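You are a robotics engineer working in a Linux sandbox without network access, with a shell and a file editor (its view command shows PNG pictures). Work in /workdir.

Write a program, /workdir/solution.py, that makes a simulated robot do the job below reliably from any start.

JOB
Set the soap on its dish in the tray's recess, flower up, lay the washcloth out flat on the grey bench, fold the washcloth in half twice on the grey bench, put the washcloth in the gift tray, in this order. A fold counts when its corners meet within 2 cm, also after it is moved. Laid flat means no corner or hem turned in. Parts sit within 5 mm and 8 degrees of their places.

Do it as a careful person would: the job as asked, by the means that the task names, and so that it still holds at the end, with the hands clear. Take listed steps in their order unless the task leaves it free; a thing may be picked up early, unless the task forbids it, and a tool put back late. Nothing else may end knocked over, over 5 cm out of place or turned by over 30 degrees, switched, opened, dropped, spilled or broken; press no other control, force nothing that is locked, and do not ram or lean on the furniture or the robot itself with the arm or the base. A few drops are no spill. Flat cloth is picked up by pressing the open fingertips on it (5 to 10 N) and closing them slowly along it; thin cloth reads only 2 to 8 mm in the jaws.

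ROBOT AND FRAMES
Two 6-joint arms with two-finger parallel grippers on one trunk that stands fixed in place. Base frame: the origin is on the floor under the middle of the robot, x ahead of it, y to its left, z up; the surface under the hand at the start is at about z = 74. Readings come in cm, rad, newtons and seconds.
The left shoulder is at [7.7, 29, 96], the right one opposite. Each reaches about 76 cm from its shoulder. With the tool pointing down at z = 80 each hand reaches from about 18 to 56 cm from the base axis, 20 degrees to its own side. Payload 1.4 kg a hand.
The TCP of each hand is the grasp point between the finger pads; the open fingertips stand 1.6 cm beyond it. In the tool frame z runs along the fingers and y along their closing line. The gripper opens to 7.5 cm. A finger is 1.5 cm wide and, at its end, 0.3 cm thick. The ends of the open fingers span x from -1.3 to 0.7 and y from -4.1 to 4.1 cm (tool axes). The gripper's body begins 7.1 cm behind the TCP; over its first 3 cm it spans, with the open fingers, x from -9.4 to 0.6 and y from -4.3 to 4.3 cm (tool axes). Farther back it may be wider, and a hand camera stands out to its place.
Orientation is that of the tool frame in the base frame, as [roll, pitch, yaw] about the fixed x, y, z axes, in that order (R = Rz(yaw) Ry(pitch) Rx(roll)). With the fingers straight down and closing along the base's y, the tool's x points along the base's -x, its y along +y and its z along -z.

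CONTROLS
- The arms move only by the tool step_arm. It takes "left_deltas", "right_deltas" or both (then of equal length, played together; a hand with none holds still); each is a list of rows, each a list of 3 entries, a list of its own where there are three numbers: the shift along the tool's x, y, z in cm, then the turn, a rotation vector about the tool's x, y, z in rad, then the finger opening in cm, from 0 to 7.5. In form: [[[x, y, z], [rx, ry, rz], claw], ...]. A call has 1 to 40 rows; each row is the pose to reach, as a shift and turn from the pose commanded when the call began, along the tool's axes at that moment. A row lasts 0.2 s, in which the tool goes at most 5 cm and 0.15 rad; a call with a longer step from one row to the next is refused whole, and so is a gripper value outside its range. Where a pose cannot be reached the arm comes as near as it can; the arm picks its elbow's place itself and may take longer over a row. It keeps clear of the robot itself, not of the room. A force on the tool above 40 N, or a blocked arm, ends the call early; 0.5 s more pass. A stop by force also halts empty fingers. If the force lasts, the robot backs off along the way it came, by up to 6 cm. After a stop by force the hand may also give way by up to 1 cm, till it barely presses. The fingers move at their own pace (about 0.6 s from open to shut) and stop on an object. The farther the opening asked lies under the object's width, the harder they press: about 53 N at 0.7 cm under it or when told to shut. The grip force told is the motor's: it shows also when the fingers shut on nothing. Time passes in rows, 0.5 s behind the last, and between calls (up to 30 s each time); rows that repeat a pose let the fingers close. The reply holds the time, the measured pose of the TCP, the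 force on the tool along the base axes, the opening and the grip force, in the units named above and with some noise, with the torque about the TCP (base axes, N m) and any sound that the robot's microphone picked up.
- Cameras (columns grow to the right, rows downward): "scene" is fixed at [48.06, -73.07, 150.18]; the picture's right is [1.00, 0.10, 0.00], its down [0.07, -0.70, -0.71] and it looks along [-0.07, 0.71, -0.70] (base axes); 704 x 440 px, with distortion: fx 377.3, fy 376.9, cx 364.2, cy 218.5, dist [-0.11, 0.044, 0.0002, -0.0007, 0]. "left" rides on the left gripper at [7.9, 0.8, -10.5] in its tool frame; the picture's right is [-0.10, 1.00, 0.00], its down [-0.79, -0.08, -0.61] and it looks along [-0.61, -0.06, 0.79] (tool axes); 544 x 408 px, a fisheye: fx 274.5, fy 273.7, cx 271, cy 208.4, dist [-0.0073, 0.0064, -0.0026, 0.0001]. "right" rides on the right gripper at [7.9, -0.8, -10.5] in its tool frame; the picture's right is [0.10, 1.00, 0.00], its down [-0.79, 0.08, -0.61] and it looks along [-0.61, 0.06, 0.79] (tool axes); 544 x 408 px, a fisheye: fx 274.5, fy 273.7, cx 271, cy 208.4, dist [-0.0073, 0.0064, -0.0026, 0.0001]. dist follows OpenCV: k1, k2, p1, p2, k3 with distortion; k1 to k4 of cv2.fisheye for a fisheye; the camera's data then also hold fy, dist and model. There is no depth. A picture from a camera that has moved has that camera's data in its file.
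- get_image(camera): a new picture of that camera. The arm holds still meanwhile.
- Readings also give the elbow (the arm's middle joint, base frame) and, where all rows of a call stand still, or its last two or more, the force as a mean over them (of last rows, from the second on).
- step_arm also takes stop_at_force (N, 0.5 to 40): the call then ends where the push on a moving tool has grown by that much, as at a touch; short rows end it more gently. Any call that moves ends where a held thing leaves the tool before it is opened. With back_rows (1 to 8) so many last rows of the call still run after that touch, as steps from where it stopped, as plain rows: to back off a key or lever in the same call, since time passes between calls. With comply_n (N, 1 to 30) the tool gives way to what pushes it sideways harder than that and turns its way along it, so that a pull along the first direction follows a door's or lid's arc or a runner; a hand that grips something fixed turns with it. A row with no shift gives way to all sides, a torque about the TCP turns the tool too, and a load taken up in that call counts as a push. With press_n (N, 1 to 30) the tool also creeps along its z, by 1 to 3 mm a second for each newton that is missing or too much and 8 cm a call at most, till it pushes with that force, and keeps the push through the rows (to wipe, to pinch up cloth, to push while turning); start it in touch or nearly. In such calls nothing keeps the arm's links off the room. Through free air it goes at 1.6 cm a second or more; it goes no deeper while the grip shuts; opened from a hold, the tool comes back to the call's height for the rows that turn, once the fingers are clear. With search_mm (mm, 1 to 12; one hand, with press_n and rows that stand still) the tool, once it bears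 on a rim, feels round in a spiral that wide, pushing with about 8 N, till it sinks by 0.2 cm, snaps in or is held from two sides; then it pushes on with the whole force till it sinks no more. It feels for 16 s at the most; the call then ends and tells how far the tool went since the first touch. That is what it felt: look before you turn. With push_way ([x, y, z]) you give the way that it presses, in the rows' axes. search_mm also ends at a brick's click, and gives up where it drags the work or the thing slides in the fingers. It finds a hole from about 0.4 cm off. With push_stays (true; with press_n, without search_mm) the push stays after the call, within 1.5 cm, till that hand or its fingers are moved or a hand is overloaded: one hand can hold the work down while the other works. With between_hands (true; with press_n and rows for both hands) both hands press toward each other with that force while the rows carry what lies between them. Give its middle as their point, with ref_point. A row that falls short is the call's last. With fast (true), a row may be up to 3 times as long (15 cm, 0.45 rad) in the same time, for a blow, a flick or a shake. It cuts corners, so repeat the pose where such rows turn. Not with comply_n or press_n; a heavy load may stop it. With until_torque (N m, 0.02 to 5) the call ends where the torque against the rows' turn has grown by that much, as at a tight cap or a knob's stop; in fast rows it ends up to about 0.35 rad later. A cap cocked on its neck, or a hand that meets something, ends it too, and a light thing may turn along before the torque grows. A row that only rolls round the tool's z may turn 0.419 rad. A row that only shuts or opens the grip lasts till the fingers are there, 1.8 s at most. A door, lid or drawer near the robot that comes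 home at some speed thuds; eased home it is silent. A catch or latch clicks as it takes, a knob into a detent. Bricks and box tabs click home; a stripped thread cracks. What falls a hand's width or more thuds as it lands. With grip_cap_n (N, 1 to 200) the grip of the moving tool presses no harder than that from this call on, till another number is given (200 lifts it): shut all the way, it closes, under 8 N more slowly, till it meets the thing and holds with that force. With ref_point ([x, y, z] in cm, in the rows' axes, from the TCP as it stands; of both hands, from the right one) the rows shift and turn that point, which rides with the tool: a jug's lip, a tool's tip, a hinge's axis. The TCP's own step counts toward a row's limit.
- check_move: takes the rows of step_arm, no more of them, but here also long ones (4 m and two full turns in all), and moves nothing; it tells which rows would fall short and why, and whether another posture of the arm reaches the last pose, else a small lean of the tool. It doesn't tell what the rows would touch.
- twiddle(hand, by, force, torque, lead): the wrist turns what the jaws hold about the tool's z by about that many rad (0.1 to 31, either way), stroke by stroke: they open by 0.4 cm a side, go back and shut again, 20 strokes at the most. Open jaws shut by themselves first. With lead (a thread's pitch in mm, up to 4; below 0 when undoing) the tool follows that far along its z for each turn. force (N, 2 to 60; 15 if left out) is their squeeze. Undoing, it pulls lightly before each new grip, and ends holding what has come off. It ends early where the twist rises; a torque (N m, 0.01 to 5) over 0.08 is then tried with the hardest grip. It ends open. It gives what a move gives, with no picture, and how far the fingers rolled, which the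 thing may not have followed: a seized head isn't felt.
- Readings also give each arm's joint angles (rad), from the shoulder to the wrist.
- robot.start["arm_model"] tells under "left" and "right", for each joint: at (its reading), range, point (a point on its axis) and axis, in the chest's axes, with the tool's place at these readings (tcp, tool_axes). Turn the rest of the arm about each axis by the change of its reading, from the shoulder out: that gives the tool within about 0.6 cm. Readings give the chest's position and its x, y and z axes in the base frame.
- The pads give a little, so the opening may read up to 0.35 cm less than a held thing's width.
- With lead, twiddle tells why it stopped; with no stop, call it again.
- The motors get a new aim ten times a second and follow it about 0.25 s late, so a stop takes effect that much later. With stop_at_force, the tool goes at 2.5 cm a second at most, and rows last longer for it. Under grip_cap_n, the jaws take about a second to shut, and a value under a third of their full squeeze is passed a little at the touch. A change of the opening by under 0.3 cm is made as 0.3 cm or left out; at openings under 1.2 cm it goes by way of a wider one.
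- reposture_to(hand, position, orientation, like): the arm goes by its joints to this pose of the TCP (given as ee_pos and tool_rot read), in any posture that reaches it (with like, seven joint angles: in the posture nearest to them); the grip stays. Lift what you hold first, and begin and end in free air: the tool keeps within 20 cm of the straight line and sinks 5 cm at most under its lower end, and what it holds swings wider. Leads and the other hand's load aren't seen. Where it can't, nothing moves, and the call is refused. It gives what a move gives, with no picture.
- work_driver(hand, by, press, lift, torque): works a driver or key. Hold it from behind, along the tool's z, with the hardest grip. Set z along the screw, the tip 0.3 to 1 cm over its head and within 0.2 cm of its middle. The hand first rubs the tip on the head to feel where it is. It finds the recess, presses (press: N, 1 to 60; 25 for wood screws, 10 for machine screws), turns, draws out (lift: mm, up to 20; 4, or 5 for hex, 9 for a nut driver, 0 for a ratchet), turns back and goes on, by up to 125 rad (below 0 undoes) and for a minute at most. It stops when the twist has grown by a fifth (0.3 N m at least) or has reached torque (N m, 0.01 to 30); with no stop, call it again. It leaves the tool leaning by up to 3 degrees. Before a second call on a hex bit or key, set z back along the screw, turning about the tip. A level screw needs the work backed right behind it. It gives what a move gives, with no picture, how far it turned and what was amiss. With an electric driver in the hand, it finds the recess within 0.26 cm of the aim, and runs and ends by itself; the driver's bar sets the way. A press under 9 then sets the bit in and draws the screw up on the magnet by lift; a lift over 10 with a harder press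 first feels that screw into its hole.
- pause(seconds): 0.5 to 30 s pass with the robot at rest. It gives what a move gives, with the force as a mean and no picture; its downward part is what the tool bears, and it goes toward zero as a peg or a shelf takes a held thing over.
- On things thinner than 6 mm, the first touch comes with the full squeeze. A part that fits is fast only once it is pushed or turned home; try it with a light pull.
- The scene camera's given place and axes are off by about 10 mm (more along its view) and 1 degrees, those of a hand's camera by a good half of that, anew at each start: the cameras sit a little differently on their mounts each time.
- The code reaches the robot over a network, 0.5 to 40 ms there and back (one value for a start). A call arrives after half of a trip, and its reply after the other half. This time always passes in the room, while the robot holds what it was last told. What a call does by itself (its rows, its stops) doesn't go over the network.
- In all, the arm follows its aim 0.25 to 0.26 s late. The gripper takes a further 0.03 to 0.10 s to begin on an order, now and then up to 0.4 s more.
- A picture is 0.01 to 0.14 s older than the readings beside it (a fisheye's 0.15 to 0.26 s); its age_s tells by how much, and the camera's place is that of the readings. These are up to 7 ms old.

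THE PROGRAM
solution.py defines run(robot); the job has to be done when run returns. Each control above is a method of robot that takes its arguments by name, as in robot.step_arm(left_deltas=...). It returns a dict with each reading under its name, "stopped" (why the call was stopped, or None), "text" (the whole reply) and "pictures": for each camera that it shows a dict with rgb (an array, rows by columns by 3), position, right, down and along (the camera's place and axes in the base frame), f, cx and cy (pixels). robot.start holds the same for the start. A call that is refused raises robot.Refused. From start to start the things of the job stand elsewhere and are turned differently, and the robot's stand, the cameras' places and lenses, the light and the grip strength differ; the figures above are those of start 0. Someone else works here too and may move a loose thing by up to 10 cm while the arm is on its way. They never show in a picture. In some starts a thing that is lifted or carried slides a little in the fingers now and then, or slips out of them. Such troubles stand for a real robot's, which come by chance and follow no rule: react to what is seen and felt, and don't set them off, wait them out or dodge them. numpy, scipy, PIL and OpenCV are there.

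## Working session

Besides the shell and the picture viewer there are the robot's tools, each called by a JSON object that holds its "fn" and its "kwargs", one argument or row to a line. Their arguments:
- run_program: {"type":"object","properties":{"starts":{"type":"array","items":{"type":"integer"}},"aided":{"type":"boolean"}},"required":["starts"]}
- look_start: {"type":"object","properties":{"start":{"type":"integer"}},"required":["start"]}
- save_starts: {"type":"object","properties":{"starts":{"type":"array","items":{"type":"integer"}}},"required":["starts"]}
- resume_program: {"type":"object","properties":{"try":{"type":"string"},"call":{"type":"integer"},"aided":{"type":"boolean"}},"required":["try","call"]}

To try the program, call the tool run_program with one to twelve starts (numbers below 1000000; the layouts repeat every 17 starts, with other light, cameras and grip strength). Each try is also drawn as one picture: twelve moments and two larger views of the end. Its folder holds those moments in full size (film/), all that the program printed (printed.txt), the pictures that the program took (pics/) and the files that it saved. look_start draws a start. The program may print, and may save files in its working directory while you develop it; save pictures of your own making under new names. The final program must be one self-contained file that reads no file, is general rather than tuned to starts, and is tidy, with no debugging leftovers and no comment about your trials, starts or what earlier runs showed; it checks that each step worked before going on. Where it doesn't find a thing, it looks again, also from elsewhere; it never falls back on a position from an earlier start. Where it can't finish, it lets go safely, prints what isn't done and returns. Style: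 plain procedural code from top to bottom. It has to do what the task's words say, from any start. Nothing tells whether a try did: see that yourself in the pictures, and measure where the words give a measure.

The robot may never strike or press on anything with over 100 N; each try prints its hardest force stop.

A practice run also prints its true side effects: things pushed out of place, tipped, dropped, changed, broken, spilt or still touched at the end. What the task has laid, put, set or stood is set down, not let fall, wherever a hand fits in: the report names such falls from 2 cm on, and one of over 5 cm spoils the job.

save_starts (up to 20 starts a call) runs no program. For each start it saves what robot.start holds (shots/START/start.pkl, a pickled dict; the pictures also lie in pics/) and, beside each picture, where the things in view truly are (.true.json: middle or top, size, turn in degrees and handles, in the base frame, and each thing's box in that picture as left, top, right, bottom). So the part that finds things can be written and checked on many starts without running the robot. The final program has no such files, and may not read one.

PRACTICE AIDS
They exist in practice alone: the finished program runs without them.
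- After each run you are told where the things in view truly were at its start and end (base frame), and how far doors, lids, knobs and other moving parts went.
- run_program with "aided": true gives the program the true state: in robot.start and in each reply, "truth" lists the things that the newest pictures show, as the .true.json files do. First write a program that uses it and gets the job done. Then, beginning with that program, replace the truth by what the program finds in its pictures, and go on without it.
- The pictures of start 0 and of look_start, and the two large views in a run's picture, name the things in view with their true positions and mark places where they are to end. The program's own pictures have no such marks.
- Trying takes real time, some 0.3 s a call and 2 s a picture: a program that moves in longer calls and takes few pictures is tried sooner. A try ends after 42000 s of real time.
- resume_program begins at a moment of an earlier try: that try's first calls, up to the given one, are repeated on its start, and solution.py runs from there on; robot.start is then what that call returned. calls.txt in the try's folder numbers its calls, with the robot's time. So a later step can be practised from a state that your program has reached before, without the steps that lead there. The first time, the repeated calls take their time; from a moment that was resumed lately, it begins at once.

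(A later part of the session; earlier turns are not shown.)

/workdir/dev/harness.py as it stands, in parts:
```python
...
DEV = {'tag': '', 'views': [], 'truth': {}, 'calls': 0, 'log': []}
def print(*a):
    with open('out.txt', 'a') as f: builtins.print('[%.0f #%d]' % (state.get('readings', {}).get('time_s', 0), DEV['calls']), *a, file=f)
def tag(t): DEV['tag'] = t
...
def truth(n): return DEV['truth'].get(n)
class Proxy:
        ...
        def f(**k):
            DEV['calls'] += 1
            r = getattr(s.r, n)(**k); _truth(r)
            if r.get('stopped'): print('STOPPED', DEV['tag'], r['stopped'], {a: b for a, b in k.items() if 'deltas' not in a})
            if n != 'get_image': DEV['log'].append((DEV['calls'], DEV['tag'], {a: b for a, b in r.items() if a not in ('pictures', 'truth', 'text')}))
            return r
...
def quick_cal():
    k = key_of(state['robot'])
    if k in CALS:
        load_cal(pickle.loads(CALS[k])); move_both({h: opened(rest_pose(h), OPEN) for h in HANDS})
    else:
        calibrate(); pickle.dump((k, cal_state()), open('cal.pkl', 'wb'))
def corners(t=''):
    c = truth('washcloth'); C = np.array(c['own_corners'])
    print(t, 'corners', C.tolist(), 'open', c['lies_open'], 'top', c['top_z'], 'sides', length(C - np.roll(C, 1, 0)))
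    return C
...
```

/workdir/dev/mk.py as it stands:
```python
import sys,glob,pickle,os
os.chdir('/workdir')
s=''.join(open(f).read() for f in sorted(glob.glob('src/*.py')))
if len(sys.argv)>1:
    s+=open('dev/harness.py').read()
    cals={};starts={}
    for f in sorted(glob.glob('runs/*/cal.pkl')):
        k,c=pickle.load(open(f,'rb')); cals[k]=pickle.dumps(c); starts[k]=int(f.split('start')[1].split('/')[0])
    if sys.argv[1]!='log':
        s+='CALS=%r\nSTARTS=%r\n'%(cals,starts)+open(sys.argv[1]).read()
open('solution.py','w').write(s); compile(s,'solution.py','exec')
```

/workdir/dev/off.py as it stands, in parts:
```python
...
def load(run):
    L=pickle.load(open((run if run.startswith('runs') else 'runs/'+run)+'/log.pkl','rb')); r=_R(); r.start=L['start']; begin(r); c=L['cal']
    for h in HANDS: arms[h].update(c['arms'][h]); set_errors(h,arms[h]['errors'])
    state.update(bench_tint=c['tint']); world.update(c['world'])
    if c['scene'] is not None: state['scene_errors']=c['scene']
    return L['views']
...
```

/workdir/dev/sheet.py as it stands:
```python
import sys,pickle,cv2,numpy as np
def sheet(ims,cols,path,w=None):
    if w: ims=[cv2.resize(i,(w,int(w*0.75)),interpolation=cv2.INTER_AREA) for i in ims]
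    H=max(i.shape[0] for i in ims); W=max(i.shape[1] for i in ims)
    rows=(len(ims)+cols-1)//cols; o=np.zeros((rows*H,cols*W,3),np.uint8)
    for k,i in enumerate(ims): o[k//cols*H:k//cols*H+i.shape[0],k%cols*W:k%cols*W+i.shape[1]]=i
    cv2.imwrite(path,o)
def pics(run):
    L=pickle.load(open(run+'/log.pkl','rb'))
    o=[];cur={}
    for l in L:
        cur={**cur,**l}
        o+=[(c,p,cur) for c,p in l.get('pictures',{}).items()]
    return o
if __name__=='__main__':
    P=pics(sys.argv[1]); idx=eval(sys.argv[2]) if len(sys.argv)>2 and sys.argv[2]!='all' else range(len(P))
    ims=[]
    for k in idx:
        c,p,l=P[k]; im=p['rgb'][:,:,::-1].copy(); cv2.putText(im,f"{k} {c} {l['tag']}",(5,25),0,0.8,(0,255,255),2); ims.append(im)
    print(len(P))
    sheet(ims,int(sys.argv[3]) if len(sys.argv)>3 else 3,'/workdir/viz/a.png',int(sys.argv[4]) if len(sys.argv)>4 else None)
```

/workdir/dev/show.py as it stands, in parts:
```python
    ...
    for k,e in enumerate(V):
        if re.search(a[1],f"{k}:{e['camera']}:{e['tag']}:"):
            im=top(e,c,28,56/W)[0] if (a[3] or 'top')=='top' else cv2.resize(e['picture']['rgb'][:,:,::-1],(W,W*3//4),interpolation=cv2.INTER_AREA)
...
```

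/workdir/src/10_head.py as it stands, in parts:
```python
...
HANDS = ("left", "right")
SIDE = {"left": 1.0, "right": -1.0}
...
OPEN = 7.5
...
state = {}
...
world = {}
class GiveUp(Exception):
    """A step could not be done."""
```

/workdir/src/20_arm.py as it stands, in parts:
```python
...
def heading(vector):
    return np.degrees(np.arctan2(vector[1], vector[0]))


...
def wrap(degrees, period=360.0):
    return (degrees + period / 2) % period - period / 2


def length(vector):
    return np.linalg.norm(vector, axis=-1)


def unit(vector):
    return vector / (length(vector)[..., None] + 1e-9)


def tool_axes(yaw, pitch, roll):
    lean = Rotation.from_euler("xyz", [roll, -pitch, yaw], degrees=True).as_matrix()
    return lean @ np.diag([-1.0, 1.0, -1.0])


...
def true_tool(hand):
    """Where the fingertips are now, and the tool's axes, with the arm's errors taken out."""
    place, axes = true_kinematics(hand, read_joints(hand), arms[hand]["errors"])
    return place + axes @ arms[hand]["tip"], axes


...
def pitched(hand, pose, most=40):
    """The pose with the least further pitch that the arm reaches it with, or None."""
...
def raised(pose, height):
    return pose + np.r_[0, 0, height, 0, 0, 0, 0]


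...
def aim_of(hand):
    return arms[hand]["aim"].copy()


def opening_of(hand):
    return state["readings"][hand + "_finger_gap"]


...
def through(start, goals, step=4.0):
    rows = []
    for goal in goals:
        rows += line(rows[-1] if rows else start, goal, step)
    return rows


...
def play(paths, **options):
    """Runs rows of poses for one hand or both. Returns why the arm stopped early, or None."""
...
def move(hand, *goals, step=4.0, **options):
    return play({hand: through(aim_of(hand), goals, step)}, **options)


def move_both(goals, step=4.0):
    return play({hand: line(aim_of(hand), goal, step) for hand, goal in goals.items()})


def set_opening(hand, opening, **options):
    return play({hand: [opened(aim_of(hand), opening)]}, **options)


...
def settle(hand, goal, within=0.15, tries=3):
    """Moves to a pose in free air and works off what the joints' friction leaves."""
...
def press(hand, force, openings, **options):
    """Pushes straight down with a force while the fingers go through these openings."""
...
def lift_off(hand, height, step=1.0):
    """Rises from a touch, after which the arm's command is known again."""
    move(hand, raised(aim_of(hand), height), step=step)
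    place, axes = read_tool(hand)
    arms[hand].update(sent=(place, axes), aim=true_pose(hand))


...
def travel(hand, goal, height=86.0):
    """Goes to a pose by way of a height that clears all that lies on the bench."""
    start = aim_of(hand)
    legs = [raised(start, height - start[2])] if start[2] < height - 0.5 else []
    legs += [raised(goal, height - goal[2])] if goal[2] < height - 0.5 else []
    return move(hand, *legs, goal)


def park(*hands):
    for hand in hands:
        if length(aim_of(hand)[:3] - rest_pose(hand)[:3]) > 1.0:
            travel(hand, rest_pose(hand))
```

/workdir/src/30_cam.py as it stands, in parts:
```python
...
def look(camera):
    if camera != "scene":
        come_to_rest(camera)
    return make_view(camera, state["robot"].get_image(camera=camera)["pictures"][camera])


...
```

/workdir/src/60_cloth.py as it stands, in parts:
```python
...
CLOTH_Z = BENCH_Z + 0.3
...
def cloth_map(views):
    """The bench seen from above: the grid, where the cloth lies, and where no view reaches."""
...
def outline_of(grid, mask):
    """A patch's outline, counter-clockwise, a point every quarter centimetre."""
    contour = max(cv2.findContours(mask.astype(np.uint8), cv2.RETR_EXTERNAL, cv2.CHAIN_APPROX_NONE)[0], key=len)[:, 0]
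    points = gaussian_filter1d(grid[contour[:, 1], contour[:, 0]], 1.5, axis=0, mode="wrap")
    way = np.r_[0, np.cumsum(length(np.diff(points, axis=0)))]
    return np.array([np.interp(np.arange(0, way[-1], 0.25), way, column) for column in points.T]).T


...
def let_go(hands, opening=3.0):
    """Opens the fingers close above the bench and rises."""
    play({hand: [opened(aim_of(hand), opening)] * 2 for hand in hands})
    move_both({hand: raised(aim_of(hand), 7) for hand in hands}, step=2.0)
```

View /workdir/viz/a.png

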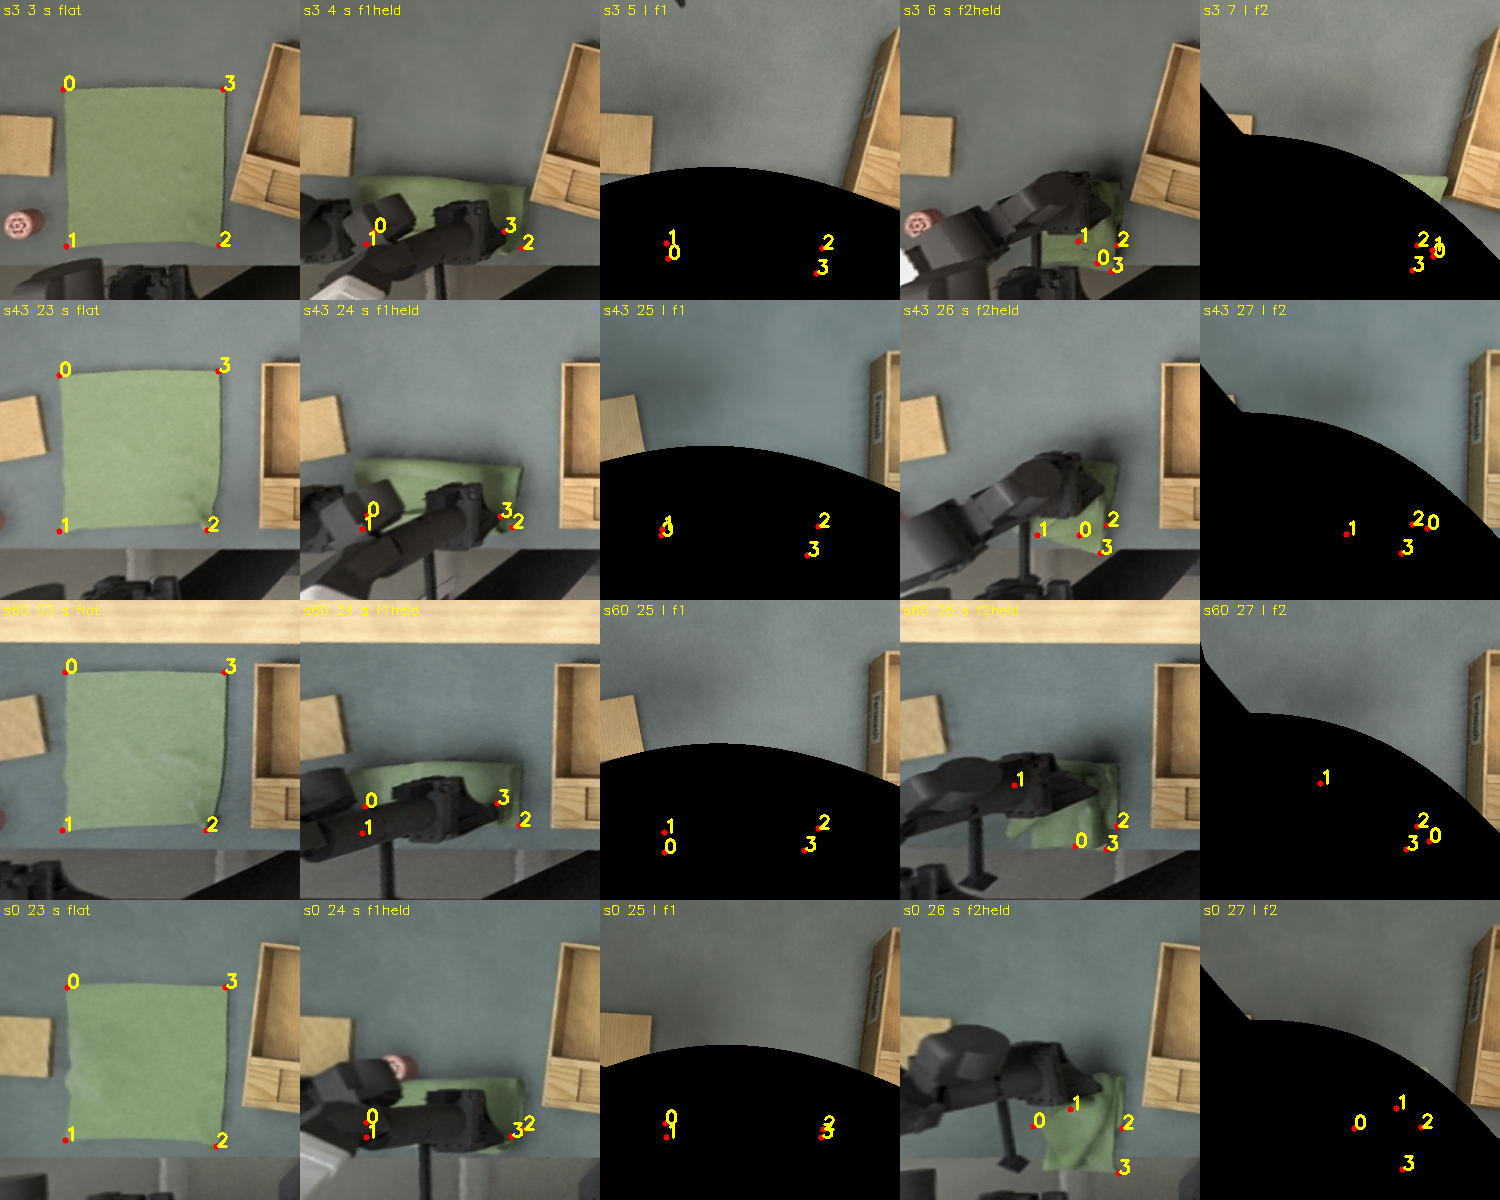

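```bash
cd /workdir && cat > dev/cx.py <<'E'
START = int(os.getcwd().split('start')[-1]) if 'start' in os.getcwd() else -1
def P(xy, z, yaw, pitch=0, op=0): return np.r_[xy[0], xy[1], z, yaw, pitch, 0, op]
def snap(t, *cams):
    tag(t); v=[look(c) for c in cams or ['scene']]; return v
def TC(): return np.array(truth('washcloth')['own_corners'])
def inward(mask_grid, p, r=4):
    g, m, _ = mask_grid; q = g[m]; q = q[length(q - p[:2]) < r]; return unit(q.mean(0) - p[:2])
def rot90(v): return np.array([-v[1], v[0]])
PV = [0]
def pinch(hand, place, yaw, opening=3.5, force=7, roll=0):
    pose = pitched(hand, np.r_[place[:2], CLOTH_Z, yaw, 0, roll, opening])
    if pose is None: raise GiveUp('no reach')
    travel(hand, raised(pose, 4), height=82)
    h = abs(np.sin(np.radians(roll))) * opening / 2
    settle(hand, raised(pose, 1.0 + h), within=0.25, tries=2)
    t0 = state['readings']['time_s']
    steps = list(np.arange(opening - 0.5, 1.4, -0.5))
    if PV[0] == 0: press(hand, force, [opening] * 8 + steps + [0] * 3, grip_cap_n=40)
    if PV[0] == 1: press(hand, force, [opening] * 8 + [0] * 6, grip_cap_n=40)
    if PV[0] == 2: press(hand, force, [opening] * 8 + steps + [0] * 3)
    t1 = state['readings']['time_s']; o = ''
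    if PV[0] == 2 and state['readings'][hand + '_finger_force'] < 30:
        o = 'weak %s %s' % (opening_of(hand), state['readings'][hand + '_finger_force'])
        set_opening(hand, 0, grip_cap_n=40); o += ' cap-> %s %s' % (opening_of(hand), state['readings'][hand + '_finger_force'])
        if state['readings'][hand + '_finger_force'] < 30: set_opening(hand, 0.35); set_opening(hand, 0)
        set_opening(hand, 0, grip_cap_n=200)
    lift_off(hand, 2.0)
    print('pinch', DEV['tag'], hand[0], 'dt %.0f' % (t1 - t0), o, opening_of(hand), state['readings'][hand + '_finger_force'])
    return opening_of(hand) > 0.12
def both(x, y, z, w, yl, yr, step=3, pitch=0): return move_both({'left': P([x, y + w / 2], z, yl, pitch), 'right': P([x, y - w / 2], z, yr, pitch)}, step)
def spread():
    t, b = world['tray'], world['board']; yc = (t[1] + b[1]) / 2 + 2.5
    front = truth('grey bench')['top'][0] - 40
    v = snap('heap'); C = TC(); A = C[2]; u = inward(cloth_map(v), A)
    pinch('right', A[:2] + 2.5 * u, wrap(heading(u), 180))
    x0 = max(front + 14, 42); yw = aim_of('right')[3]
    move('right', P([x0, yc], 95, yw), P([x0, yc + 12], 116, 50), step=3)
    play({'right': through(aim_of('right'), [P([x0, yc + 11], 111, 50), P([x0, yc - 14], 88, 70), P([x0, yc - 19], 86, 70)], 2.5)})
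    move('left', P([x0 + 4, yc + 17], 96, -10, 0, OPEN))
    v = snap('kite', 'left'); C = TC()
    g, m, _ = cloth_map(v); o = outline_of(g, m); i = length(o - C[0, :2]).argmin()
    E = max([o[(i + 28) % len(o)], o[(i - 28) % len(o)]], key=lambda p: p[0])
    d = unit(E - C[0, :2]); n = rot90(d); n *= np.sign(n @ (g[m].mean(0) - E))
    pinch('left', E + 1.5 * n, wrap(heading(n), 180))
    W = 30.5
    both(x0, yc, 100, W - 2, 0, 60); both(front + 2 if front > 25 else 30, yc, 101, W, 0, 60)
    xe = min(front + 28, 58)
    both(xe - 5, yc, 82, W, 0, 45); both(xe, yc, 76.5, W, 0, 45)
    let_go(['left'])
    for attempt in range(3):
        move('left', P([xe - 15, yc + 6], 94, -20, 0, OPEN))
        v = snap('offset', 'left'); C = TC()
        k = min((1, 3), key=lambda k: C[k, 0]); D = C[k, :2]; ea = unit(C[2, :2] - D); ec = rot90(ea)
        if pinch('left', D + 2.3 * ea + 1.6 * ec, heading(ec), 3.2) if attempt != 1 else pinch('left', D + 2.3 * ec + 1.6 * ea, heading(ea), 3.2): break
        snap('missed', 'left')
    W = length(true_tool('left')[0][:2] - true_tool('right')[0][:2]) + 0.5; print('W', W)
    yl = aim_of('left')[3] - heading(ec)
    both(48, yc, 104, W - 1, yl, 45); both(front + 39 if front > 25 else 63, yc, 104, W, yl, 45)
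    xe = max(front + 4, 29)
    both(xe + 8, yc, 80, W, yl, 45); both(xe, yc, 74.9, W + 0.5, yl, 45)
    let_go(HANDS); park(*HANDS)
    snap('flat'); return corners('flat')
def named(C):
    o = np.argsort(C[:, 0]); n, f = o[:2], o[2:]; n = n[np.argsort(-C[n, 1])]; f = f[np.argsort(-C[f, 1])]
    return n, f
def arc(a, b, n=14, rise=0.45, low=0.8):
    d = length(b[:2] - a[:2]); rows = []
    for t in np.arange(1, n + 1) / n:
        s = (1 - np.cos(np.pi * t)) / 2; p = a + (b - a) * (0.5 * s + 0.5 * t); p[2] = a[2] + (b[2] - a[2]) * t + rise * d * min(np.sin(np.pi * t), 1); rows.append(p)
    return rows
E
cat > dev/c3x.py <<'E'
def exp(robot):
    quick_cal()
    k = [3, 20, 37, 54, 9, 26, 43, 60, 0, 10].index(START); PV[0] = k % 3
    C = spread(); n, f = named(C); m = C[:, :2].mean(0)
    if truth('washcloth')['lies_open'] < 0.85: return
    ex = unit(C[f, :2].mean(0) - C[n, :2].mean(0)); ey = rot90(ex); yaw = heading(ex)
    tag('f1'); goal = {}; mode = k % 2
    for h, a, b in zip(HANDS, f, n):
        if mode == 0:
            pinch(h, C[a, :2] - 1.0 * ex - SIDE[h] * 2.3 * ey, yaw, 3.0)
            goal[h] = P(C[b, :2] + 3.5 * ex - SIDE[h] * 1.9 * ey, 75.4, yaw, 0)
        else:
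            pinch(h, C[b, :2] + 1.2 * ex - SIDE[h] * 1.6 * ey, yaw - 90 * SIDE[h], 3.4)
            goal[h] = P(C[a, :2] - 1.8 * ex - SIDE[h] * 1.5 * ey, 75.6, yaw - 90 * SIDE[h], 0)
    snap('f1up', *HANDS)
    play({h: arc(aim_of(h), goal[h], 16, 0.33) for h in HANDS})
    snap('f1held', 'scene', *HANDS); let_go(HANDS); park(*HANDS)
    snap('f1'); C2 = TC(); print('F1', mode, (C2[f, :2] - C2[n, :2]).tolist(), 'moved', (C2 - C)[n if mode == 0 else f, :2].tolist())
    variants = [(4.0, 1.2, 7, 0), (6.0, 2.2, 7, 0), (4.0, 1.2, 14, 0), (4.0, 2.5, 14, 0), (4.0, 1.0, 7, 30), (6.0, 1.2, 7, 0), (7.0, 3.0, 14, 0)]
    for trial in range(4):
        i = trial % 2; h = HANDS[i]; s = SIDE[h]; op, ins, force, roll = variants[(k * 4 + trial) % 7]; C2 = TC()
        edge = (C2[f[i], :2] + C2[n[i], :2]) / 2; edge = edge + ey * (s * max(s * (C2[f[i], :2] - edge) @ ey, s * (C2[n[i], :2] - edge) @ ey))
        a = edge + (6.5 if mode == 0 else -6.5) * ex; tag('t%d' % trial)
        pinch(h, a - s * ins * ey, yaw, op, force, -s * roll); g0 = aim_of(h)
        move(h, g0 + np.r_[-s * 5 * ey, 8, 0, 0, 0, 0], step=2); snap('t%dup' % trial, 'scene', h); C3 = TC()
        top, bot = (f[i], n[i]) if mode == 0 else (n[i], f[i])
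        print('TWO', (op, ins, force, roll), 'gap', opening_of(h), 'dy0 %.1f' % (s * (C2[top, :2] - C2[bot, :2]) @ ey), 'top', C3[top] - C2[top], 'bot', C3[bot] - C2[bot])
        move(h, g0 + np.r_[s * 1.0 * ey, -0.5, 0, 0, 0, 0], step=2); let_go([h]); park(h); snap('t%ddone' % trial)
E
cat dev/cx.py dev/c3x.py > dev/c3.py; python3 dev/mk.py dev/c3.py; python3 - <<'E'
import sys; sys.path.insert(0,'/workdir/dev')
from off import *
print(tool_axes(0,0,30)[:,2], tool_axes(0,30,0)[:,2])
E
```

```text
[ 0.    0.5  -0.87] [ 0.5   0.   -0.87]
```

{"fn": "run_program", "kwargs": {
  "starts": [3,20,37,54,9,26,43,60,0,10],
  "aided": true
}}

```text
start 3: the program ran to its end; ended at 183 s after 118 calls; force stops 0; side effects: none; picture: runs/008_start3/film.png
truly, at the start (base frame, cm): wooden gift tray middle [47.1, -32.5, 75.7], turned 165.0 degrees; soap dish middle [45.6, 32.5, 76.1], turned -3.0 degrees; round soap middle [30.7, 21.0, 75.2], turned -85.0 degrees; washcloth middle [42.7, -4.7, 76.4], its own corners [[45.6, 1.1, 74.3], [36.8, -4.0, 74.3], [39.1, -19.0, 75.8], [48.8, 1.6, 74.3]], 31% lying open; grey bench top [63.5, -3.5, 74.0], turned -90.0 degrees; gift tray top [51.2, -33.6, 74.6], turned 165.0 degrees; dish board middle [45.3, 27.5, 74.4], turned -93.0 degrees
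truly, at the end (base frame, cm): wooden gift tray middle [47.1, -32.5, 75.7], turned 165.0 degrees; soap dish middle [45.6, 32.5, 76.1], turned -3.0 degrees; round soap middle [30.7, 21.0, 75.2], turned -85.0 degrees; washcloth middle [32.2, -2.0, 74.7], its own corners [[27.4, 13.6, 76.0], [25.1, 12.1, 74.4], [27.1, -17.5, 74.4], [22.9, -15.3, 74.4]], 53% lying open; grey bench top [63.5, -3.5, 74.0], turned -90.0 degrees; gift tray top [51.2, -33.6, 74.6], turned 165.0 degrees; dish board middle [45.3, 27.5, 74.4], turned -93.0 degrees

start 20: the program ran to its end; ended at 91 s after 48 calls; force stops 0; side effects: none; picture: runs/008_start20/film.png
truly, at the start (base frame, cm): wooden gift tray middle [47.1, -32.5, 75.7], turned 165.0 degrees; soap dish middle [45.6, 32.5, 76.1], turned -3.0 degrees; round soap middle [30.7, 21.0, 75.2], turned -85.0 degrees; washcloth middle [42.7, -4.7, 76.4], its own corners [[45.6, 1.1, 74.3], [36.8, -4.0, 74.3], [39.1, -19.0, 75.8], [48.8, 1.6, 74.3]], 31% lying open; grey bench top [63.5, -3.5, 74.0], turned -90.0 degrees; gift tray top [51.2, -33.6, 74.6], turned 165.0 degrees; dish board middle [45.3, 27.5, 74.4], turned -93.0 degrees
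truly, at the end (base frame, cm): wooden gift tray middle [47.1, -32.5, 75.7], turned 165.0 degrees; soap dish middle [45.6, 32.5, 76.1], turned -3.0 degrees; round soap middle [30.7, 21.0, 75.2], turned -85.0 degrees; washcloth middle [37.4, 1.1, 74.8], its own corners [[38.6, 16.7, 74.3], [40.1, 6.7, 74.3], [27.3, -16.4, 74.3], [49.7, -7.2, 74.3]], 69% lying open; grey bench top [63.5, -3.5, 74.0], turned -90.0 degrees; gift tray top [51.2, -33.6, 74.6], turned 165.0 degrees; dish board middle [45.3, 27.5, 74.4], turned -93.0 degrees

start 37: the program ran to its end; ended at 117 s after 53 calls; force stops 1, the hardest at 52 N; side effects: none; picture: runs/008_start37/film.png
truly, at the start (base frame, cm): wooden gift tray middle [47.1, -32.5, 75.7], turned 165.0 degrees; soap dish middle [45.6, 32.5, 76.1], turned -3.0 degrees; round soap middle [30.7, 21.0, 75.2], turned -85.0 degrees; washcloth middle [42.7, -4.7, 76.4], its own corners [[45.6, 1.1, 74.3], [36.8, -4.0, 74.3], [39.1, -19.0, 75.8], [48.8, 1.6, 74.3]], 31% lying open; grey bench top [63.5, -3.5, 74.0], turned -90.0 degrees; gift tray top [51.2, -33.6, 74.6], turned 165.0 degrees; dish board middle [45.3, 27.5, 74.4], turned -93.0 degrees
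truly, at the end (base frame, cm): wooden gift tray middle [47.1, -32.5, 75.7], turned 165.0 degrees; soap dish middle [45.6, 32.5, 76.1], turned -3.0 degrees; round soap middle [30.7, 21.0, 75.2], turned -85.0 degrees; washcloth middle [43.4, -0.5, 75.1], its own corners [[41.6, 10.8, 74.6], [39.4, 7.0, 75.6], [46.1, -18.6, 74.3], [33.4, -2.4, 75.0]], 43% lying open; grey bench top [63.5, -3.5, 74.0], turned -90.0 degrees; gift tray top [51.2, -33.6, 74.6], turned 165.0 degrees; dish board middle [45.3, 27.5, 74.4], turned -93.0 degrees

start 54: the program ran to its end; ended at 174 s after 121 calls; force stops 1, the hardest at 59 N; side effects: none; picture: runs/008_start54/film.png
truly, at the start (base frame, cm): wooden gift tray middle [47.1, -32.5, 75.7], turned 165.0 degrees; soap dish middle [45.6, 32.5, 76.1], turned -3.0 degrees; round soap middle [30.7, 21.0, 75.2], turned -85.0 degrees; washcloth middle [42.7, -4.7, 76.4], its own corners [[45.6, 1.1, 74.3], [36.8, -4.0, 74.3], [39.1, -19.0, 75.8], [48.8, 1.6, 74.3]], 31% lying open; grey bench top [63.5, -3.5, 74.0], turned -90.0 degrees; gift tray top [51.2, -33.6, 74.6], turned 165.0 degrees; dish board middle [45.3, 27.5, 74.4], turned -93.0 degrees
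truly, at the end (base frame, cm): wooden gift tray middle [47.1, -32.5, 75.7], turned 165.0 degrees; soap dish middle [47.6, 36.3, 76.1], turned -2.0 degrees; round soap middle [30.7, 21.0, 75.2], turned -85.0 degrees; washcloth middle [42.8, 10.4, 74.7], its own corners [[59.9, 18.2, 74.3], [33.2, 26.8, 74.4], [25.9, 7.8, 74.7], [49.4, -9.4, 74.4]], 85% lying open; grey bench top [63.5, -3.5, 74.0], turned -90.0 degrees; gift tray top [51.2, -33.6, 74.6], turned 165.0 degrees; dish board middle [47.9, 32.3, 74.4], turned -92.0 degrees

start 9: the program ran to its end; ended at 84 s after 48 calls; force stops 0; side effects: none; picture: runs/008_start9/film.png
truly, at the start (base frame, cm): wooden gift tray middle [42.6, -36.1, 75.7], turned 179.0 degrees; soap dish middle [43.1, 32.7, 76.1], turned 10.0 degrees; round soap middle [27.8, 26.9, 75.2], turned 105.0 degrees; washcloth middle [42.6, -4.8, 76.5], its own corners [[45.6, 1.1, 74.3], [36.8, -4.0, 74.3], [39.0, -20.2, 74.3], [48.5, 1.4, 74.3]], 31% lying open; grey bench top [63.5, -3.5, 74.0], turned -90.0 degrees; gift tray top [46.8, -36.1, 74.6], turned 179.0 degrees; dish board middle [44.0, 27.7, 74.4], turned -80.0 degrees
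truly, at the end (base frame, cm): wooden gift tray middle [42.6, -36.1, 75.7], turned 179.0 degrees; soap dish middle [43.1, 32.7, 76.1], turned 10.0 degrees; round soap middle [27.8, 26.9, 75.2], turned 105.0 degrees; washcloth middle [39.2, -3.0, 74.6], its own corners [[44.4, 16.3, 74.3], [20.5, -0.1, 74.3], [35.9, -21.6, 74.8], [37.3, -8.2, 74.3]], 75% lying open; grey bench top [63.5, -3.5, 74.0], turned -90.0 degrees; gift tray top [46.8, -36.1, 74.6], turned 179.0 degrees; dish board middle [44.0, 27.7, 74.4], turned -80.0 degrees

start 26: the program ran to its end; ended at 224 s after 138 calls; force stops 0; side effects: none; picture: runs/008_start26/film.png
truly, at the start (base frame, cm): wooden gift tray middle [42.6, -36.1, 75.7], turned 179.0 degrees; soap dish middle [43.1, 32.7, 76.1], turned 10.0 degrees; round soap middle [27.8, 26.9, 75.2], turned 105.0 degrees; washcloth middle [42.6, -4.8, 76.5], its own corners [[45.6, 1.1, 74.3], [36.8, -4.0, 74.3], [39.0, -20.2, 74.3], [48.5, 1.4, 74.3]], 31% lying open; grey bench top [63.5, -3.5, 74.0], turned -90.0 degrees; gift tray top [46.8, -36.1, 74.6], turned 179.0 degrees; dish board middle [44.0, 27.7, 74.4], turned -80.0 degrees
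truly, at the end (base frame, cm): wooden gift tray middle [42.6, -36.1, 75.7], turned 179.0 degrees; soap dish middle [43.1, 32.7, 76.1], turned 10.0 degrees; round soap middle [27.8, 26.9, 75.2], turned 105.0 degrees; washcloth middle [39.2, 0.5, 75.1], its own corners [[45.1, 16.1, 74.3], [26.9, 7.0, 74.3], [25.6, -11.2, 74.3], [49.4, -10.0, 74.3]], 56% lying open; grey bench top [63.5, -3.5, 74.0], turned -90.0 degrees; gift tray top [46.8, -36.1, 74.6], turned 179.0 degrees; dish board middle [44.0, 27.7, 74.4], turned -80.0 degrees

start 43: the program ran to its end; ended at 188 s after 118 calls; force stops 0; side effects: none; picture: runs/008_start43/film.png
truly, at the start (base frame, cm): wooden gift tray middle [42.6, -36.1, 75.7], turned 179.0 degrees; soap dish middle [43.1, 32.7, 76.1], turned 10.0 degrees; round soap middle [27.8, 26.9, 75.2], turned 105.0 degrees; washcloth middle [42.6, -4.8, 76.5], its own corners [[45.6, 1.1, 74.3], [36.8, -4.0, 74.3], [39.0, -20.2, 74.3], [48.5, 1.4, 74.3]], 31% lying open; grey bench top [63.5, -3.5, 74.0], turned -90.0 degrees; gift tray top [46.8, -36.1, 74.6], turned 179.0 degrees; dish board middle [44.0, 27.7, 74.4], turned -80.0 degrees
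truly, at the end (base frame, cm): wooden gift tray middle [42.6, -36.1, 75.7], turned 179.0 degrees; soap dish middle [43.1, 32.7, 76.1], turned 10.0 degrees; round soap middle [27.8, 26.9, 75.2], turned 105.0 degrees; washcloth middle [37.7, 4.0, 74.8], its own corners [[30.7, 17.0, 76.3], [27.8, 17.6, 74.6], [29.7, -11.9, 74.6], [52.8, -1.0, 74.3]], 60% lying open; grey bench top [63.5, -3.5, 74.0], turned -90.0 degrees; gift tray top [46.8, -36.1, 74.6], turned 179.0 degrees; dish board middle [44.0, 27.7, 74.4], turned -80.0 degrees

start 60: the program ran to its end; ended at 194 s after 121 calls; force stops 0; side effects: none; picture: runs/008_start60/film.png
truly, at the start (base frame, cm): wooden gift tray middle [42.6, -36.1, 75.7], turned 179.0 degrees; soap dish middle [43.1, 32.7, 76.1], turned 10.0 degrees; round soap middle [27.8, 26.9, 75.2], turned 105.0 degrees; washcloth middle [42.6, -4.8, 76.5], its own corners [[45.6, 1.1, 74.3], [36.8, -4.0, 74.3], [39.0, -20.2, 74.3], [48.5, 1.4, 74.3]], 31% lying open; grey bench top [63.5, -3.5, 74.0], turned -90.0 degrees; gift tray top [46.8, -36.1, 74.6], turned 179.0 degrees; dish board middle [44.0, 27.7, 74.4], turned -80.0 degrees
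truly, at the end (base frame, cm): wooden gift tray middle [42.6, -36.1, 75.7], turned 179.0 degrees; soap dish middle [43.1, 32.7, 76.1], turned 10.0 degrees; round soap middle [27.8, 26.9, 75.2], turned 105.0 degrees; washcloth middle [46.8, 1.4, 74.7], its own corners [[55.7, 16.1, 74.3], [55.1, 13.2, 76.6], [32.1, -4.7, 74.5], [56.6, -13.0, 75.0]], 62% lying open; grey bench top [63.5, -3.5, 74.0], turned -90.0 degrees; gift tray top [46.8, -36.1, 74.6], turned 179.0 degrees; dish board middle [44.0, 27.7, 74.4], turned -80.0 degrees

start 0: the program ran to its end; ended at 248 s after 136 calls; force stops 0; side effects: none; picture: runs/008_start0/film.png
truly, at the start (base frame, cm): wooden gift tray middle [55.9, -31.4, 75.7], turned 173.0 degrees; soap dish middle [54.0, 34.5, 76.1], turned -3.0 degrees; round soap middle [48.8, 8.3, 75.2], turned -11.0 degrees; washcloth middle [52.7, -4.7, 76.4], its own corners [[55.6, 1.1, 74.3], [46.8, -4.0, 74.3], [49.0, -19.6, 75.3], [58.9, 1.4, 74.3]], 31% lying open; grey bench top [73.5, -3.5, 74.0], turned -90.0 degrees; gift tray top [60.1, -31.9, 74.6], turned 173.0 degrees; dish board middle [53.7, 29.5, 74.4], turned -93.0 degrees
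truly, at the end (base frame, cm): wooden gift tray middle [55.9, -31.4, 75.7], turned 173.0 degrees; soap dish middle [54.0, 34.4, 76.1], turned -3.0 degrees; washcloth middle [46.0, -1.8, 75.0], its own corners [[62.0, 3.3, 74.3], [36.1, 13.7, 74.8], [39.2, -15.5, 74.7], [40.2, -15.9, 74.7]], 60% lying open; grey bench top [73.5, -3.5, 74.0], turned -90.0 degrees; gift tray top [60.1, -31.9, 74.6], turned 173.0 degrees; dish board middle [53.7, 29.3, 74.4], turned -93.0 degrees

start 10: the program ran to its end; ended at 200 s after 118 calls; force stops 0; side effects: none; picture: runs/008_start10/film.png
truly, at the start (base frame, cm): wooden gift tray middle [42.6, -30.0, 75.7], turned 178.0 degrees; soap dish middle [46.1, 39.8, 76.1], turned -8.0 degrees; round soap middle [29.7, 14.3, 75.2], turned -60.0 degrees; washcloth middle [42.6, 0.2, 76.5], its own corners [[45.6, 6.1, 74.3], [36.8, 1.0, 74.3], [39.0, -15.2, 74.3], [48.5, 6.4, 74.3]], 31% lying open; grey bench top [63.5, 1.5, 74.0], turned -90.0 degrees; gift tray top [46.8, -30.2, 74.6], turned 178.0 degrees; dish board middle [45.4, 34.9, 74.4], turned -98.0 degrees
truly, at the end (base frame, cm): wooden gift tray middle [42.6, -30.0, 75.7], turned 178.0 degrees; soap dish middle [46.1, 39.8, 76.1], turned -8.0 degrees; round soap middle [25.7, 11.9, 75.2], turned -51.0 degrees; washcloth middle [48.4, 10.1, 74.8], its own corners [[56.7, 24.2, 74.3], [56.1, 23.9, 75.7], [35.1, 5.3, 74.8], [57.4, -5.5, 74.3]], 56% lying open; grey bench top [63.5, 1.5, 74.0], turned -90.0 degrees; gift tray top [46.8, -30.2, 74.6], turned 178.0 degrees; dish board middle [45.4, 34.9, 74.4], turned -98.0 degrees
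```

```bash
cd /workdir; cat > dev/sm.py <<'E'
import sys,re,glob
pat=sys.argv[2]
for run in sum([sorted(glob.glob('/workdir/runs/'+g)) for g in sys.argv[1].split(',')],[]):
    o=[]
    try: L=open(run+'/out.txt').read().splitlines()
    except OSError: continue
    for l in L:
        if re.search(pat,l):
            l=re.sub(r'^\[\d+ #(\d+)\] ',r'#\1 ' if 'STOP' in l else '',l); l=re.sub(r'; the commanded.*','',l); l=re.sub(r'corners.*open','open',l); l=re.sub(r'(\d\.\d\d)\d+',r'\1',l); l=l.replace('pinch ','').replace('stopped in ','').replace('the readings are from after the stop','')
            o.append(re.sub(' +',' ',l.strip()))
    print('==',run.split('start')[-1],' | '.join(o))
E
python3 dev/sm.py '008_*' 'pinch (heap|kite|offset|missed|f1)|STOP|flat|F1|GiveUp:| W '; python3 dev/sm.py '008_*' 'TWO' | sed 's/| TWO/\n   /g'
```

```text
== 0 heap r dt 9 weak 0.55 9.3 cap-> 0.38 46.6 0.38 46.1 | kite l dt 9 weak 0.55 8.3 cap-> 0.38 47.2 0.38 47.2 | offset l dt 4 0.24 52.8 | W 20.69 | flat open 0.89 top 77.0 sides [29.9 24.8 27.8 29. ] | f1 l dt 8 weak 0.46 6.0 cap-> 0.0 24.7 0.0 31.9 | f1 r dt 9 weak 0.66 20.3 cap-> 0.34 53.0 0.34 53.5 | F1 0 [[24.29, -13.79], [0.80, 0.29]] moved [[-1.09, 0.99], [0.89, -0.89]]
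== 10 heap r dt 4 0.4 36.2 | kite l dt 5 0.4 35.9 | offset l dt 5 0.4 35.7 | W 21.94 | flat open 0.96 top 75.8 sides [26.4 29. 28. 25.6] | f1 l dt 5 0.4 35.6 | f1 r dt 1 0.55 0.0 | F1 1 [[-0.80, 1.19], [19.59, -10.2]] moved [[0.39, 0.5], [0.09, -0.20]] | #94 STOPPED t2 row 13 (left hand): the held thing left the tool
== 20 heap r dt 4 0.39 50.4 | kite l dt 4 0.31 52.8 | #30 STOPPED offset row 2 (left hand): the held thing left the tool | offset l dt 8 0.0 0.1 | offset l dt 4 0.47 48.6 | W 22.56 | flat open 0.69 top 77.4 sides [26.4 10.1 26.4 24.2]
== 26 heap r dt 8 weak 0.59 11.5 cap-> 0.45 34.5 0.42 56.3 | kite l dt 9 weak 0.59 8.6 cap-> 0.42 34.6 0.38 55.9 | offset l dt 4 0.36 50.1 | W 21.94 | flat open 0.97 top 75.6 sides [28.1 29.4 28.1 27.8] | f1 l dt 4 0.31 56.2 | f1 r dt 1 weak 3.3 0.1 cap-> 0.0 12.2 0.0 31.7 | F1 1 [[27.79, -0.29], [28.59, -0.29]] moved [[-1.0, 0.5], [0.0, 0.09]]
== 3 heap r dt 4 0.42 53.7 | kite l dt 4 0.38 52.9 | offset l dt 4 0.38 46.3 | W 20.32 | flat open 0.94 top 75.8 sides [29.7 29.1 26.9 28.9] | f1 l dt 4 0.24 53.0 | f1 r dt 4 0.35 41.1 | F1 0 [[1.09, -1.59], [5.69, 0.90]] moved [[0.40, 1.20], [-0.30, -1.30]]
== 37 heap r dt 18 weak 0.6 7.7 cap-> 0.42 43.4 0.42 42.8 | kite l dt 14 weak 0.6 8.5 cap-> 0.4 42.2 0.38 42.0 | #33 STOPPED offset row 2 (left hand): the held thing left the tool | offset l dt 6 0.0 36.0 | offset l dt 9 0.3 52.8 | W 20.99 | #47 STOPPED offset row 8 (left hand): the force on the tool passed its limit at 52 N () | flat open 0.43 top 77.8 sides [15.5 4.5 26.5 20.6]
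== 43 heap r dt 5 0.44 34.5 | kite l dt 5 0.36 35.2 | offset l dt 4 0.4 34.6 | W 20.82 | flat open 0.94 top 76.0 sides [26.2 29.5 28.2 24.6] | f1 l dt 4 0.36 35.4 | #47 STOPPED f1 row 11 (right hand): the held thing left the tool | f1 r dt 3 0.0 0.1 | F1 0 [[1.30, 0.79], [22.6, 15.4]] moved [[0.29, 0.80], [2.39, -0.70]]
== 54 heap r dt 4 0.34 52.7 | kite l dt 5 0.36 52.9 | offset l dt 4 0.4 51.4 | W 21.52 | flat open 0.94 top 76.1 sides [29.9 29.5 25.6 28.7] | f1 l dt 4 0.42 37.9 | f1 r dt 1 0.62 0.1 | F1 1 [[28.9, 0.39], [29.6, -0.70]] moved [[-0.90, 0.29], [0.39, 0.40]] | #66 STOPPED t0 row 2 (left hand): the force on the tool passed its limit at 59 N ()
== 60 heap r dt 4 0.4 35.5 | kite l dt 4 0.37 33.7 | offset l dt 4 0.42 35.2 | W 22.06 | flat open 0.97 top 75.6 sides [29.6 29.1 28.7 28.8] | f1 l dt 4 0.4 35.1 | f1 r dt 1 0.0 4.2 | F1 1 [[0.60, 1.39], [22.69, -12.60]] moved [[1.0, 0.39], [-1.10, 0.5]]
== 9 heap r dt 4 0.43 34.9 | kite l dt 4 0.4 35.3 | #30 STOPPED offset row 2 (left hand): the held thing left the tool | offset l dt 8 0.0 7.9 | offset l dt 4 0.36 36.2 | W 23.56 | flat open 0.75 top 76.0 sides [25.5 29. 26.5 13.5]
== 0 TWO (4.0, 1.0, 7, 30) gap 0.0 dy0 -17.0 top [0. 0. 0.] bot [0. 0. 0.] 
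    (6.0, 1.2, 7, 0) gap 0.43 dy0 -0.2 top [ 0. 7.2 11.7] bot [1.5 0.3 6. ] 
    (7.0, 3.0, 14, 0) gap 0.0 dy0 -15.0 top [0.3 1.5 0. ] bot [-0.2 0. 0. ] 
    (4.0, 1.2, 7, 0) gap 0.34 dy0 0.2 top [-0.8 3.8 9.2] bot [1.7 2.1 6.4]
== 10 TWO (6.0, 2.2, 7, 0) gap 0.63 dy0 -1.3 top [-1. -4.6 9.5] bot [0. 1.8 0. ] 
    (4.0, 1.2, 14, 0) gap 0.0 dy0 -12.0 top [-0.1 0.1 -0.1] bot [0. 0. 0.] 
    (4.0, 2.5, 14, 0) gap 0.38 dy0 -1.3 top [-2. -4.1 11. ] bot [-0.2 0.5 0. ] 
    (4.0, 1.0, 7, 30) gap 0.0 dy0 -13.0 top [0. 0. 0.] bot [0. 0. 0.]
== 20 
== 26 TWO (7.0, 3.0, 14, 0) gap 0.31 dy0 1.3 top [ -6.1 -12.9 0. ] bot [-7. -0.9 0. ] 
    (4.0, 1.2, 7, 0) gap 0.36 dy0 -3.7 top [1.5 3.7 0. ] bot [0.1 8.9 0. ] 
    (6.0, 2.2, 7, 0) gap 0.0 dy0 -7.4 top [0.1 0. 0. ] bot [0. 0. 0.] 
    (4.0, 1.2, 14, 0) gap 0.42 dy0 0.5 top [0.8 4. 5.9] bot [-5.3 -3.1 0. ]
== 3 TWO (4.0, 1.2, 7, 0) gap 0.24 dy0 -1.6 top [-1. -4.9 7.8] bot [-0.2 0.6 0.1] 
    (6.0, 2.2, 7, 0) gap 0.53 dy0 -3.8 top [ 1.6 0.9 10.1] bot [2.1 5.6 9.7] 
    (4.0, 1.2, 14, 0) gap 0.28 dy0 1.0 top [ 0.3 -4.4 8.8] bot [-0.3 1. 0.1] 
    (4.0, 2.5, 14, 0) gap 0.63 dy0 -2.5 top [0.5 2.6 8.9] bot [1. 4.8 9.7]
== 37 
== 43 TWO (4.0, 2.5, 14, 0) gap 0.84 dy0 0.7 top [-1.2 -9. 9.8] bot [ 2.1 -2.7 8.5] 
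    (4.0, 1.0, 7, 30) gap 0.08 dy0 -13.6 top [0. 0. 0.] bot [0. 0. 0.] 
    (6.0, 1.2, 7, 0) gap 1.08 dy0 -0.2 top [-0.8 -7.2 9.4] bot [ 2.4 -1.7 8.3] 
    (7.0, 3.0, 14, 0) gap 0.2 dy0 -12.3 top [-1.7 -3.8 0.1] bot [1.7 0.4 2.3]
== 54 TWO (6.0, 1.2, 7, 0) gap 0.0 dy0 1.2 top [ 7.3 10.3 -0.1] bot [3.5 1.1 0. ] 
    (7.0, 3.0, 14, 0) gap 0.0 dy0 -19.6 top [0. 0. 0.] bot [0. 0. 0.] 
    (4.0, 1.2, 7, 0) gap 0.26 dy0 10.5 top [ 4.6 -1.6 5.8] bot [0.1 0.3 0. ] 
    (6.0, 2.2, 7, 0) gap 0.0 dy0 -18.5 top [0. 0. 0.] bot [0. 0. 0.]
== 60 TWO (4.0, 1.2, 7, 0) gap 0.66 dy0 -1.4 top [-0.6 -5. 9.9] bot [-0.8 -4. 8.9] 
    (6.0, 2.2, 7, 0) gap 0.42 dy0 -11.9 top [-0.3 -2.9 1.3] bot [-6.5 1.4 -0.8] 
    (4.0, 1.2, 14, 0) gap 0.24 dy0 -2.5 top [-0.1 -5.1 8.1] bot [-0.5 1. 0. ] 
    (4.0, 2.5, 14, 0) gap 0.44 dy0 -9.9 top [ 0.3 -2. 2. ] bot [-5.2 0.7 -0.7]
== 9 
```

```bash
cd /workdir && python3 - <<'E'
import sys,re; sys.path.insert(0,'/workdir/dev')
from off import *
ims=[]
for run,pat in (('008_start20','left:missed'),('008_start37','left:missed'),('008_start9','left:missed'),('008_start3','f1up'),('008_start0','f1up'),('008_start60','left:f1up'),('008_start3','left:f1held|left:t0up|right:t1up'),('008_start43','left:t0up|left:t2up'),('008_start60','left:t0up'),('008_start10','left:t0up')):
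    for k,e in enumerate(load(run)):
        if re.search(pat,f"{e['camera']}:{e['tag']}"):
            im=cv2.resize(e['picture']['rgb'][40:290,130:420,::-1],None,fx=1.05,fy=1.05); cv2.putText(im,f"{run[9:]} {e['camera'][0]} {e['tag']}",(3,14),0,.5,(0,255,255),1); ims.append(im)
sheet(ims,5,'viz/a.png')
E
```

```text
(no output)
```

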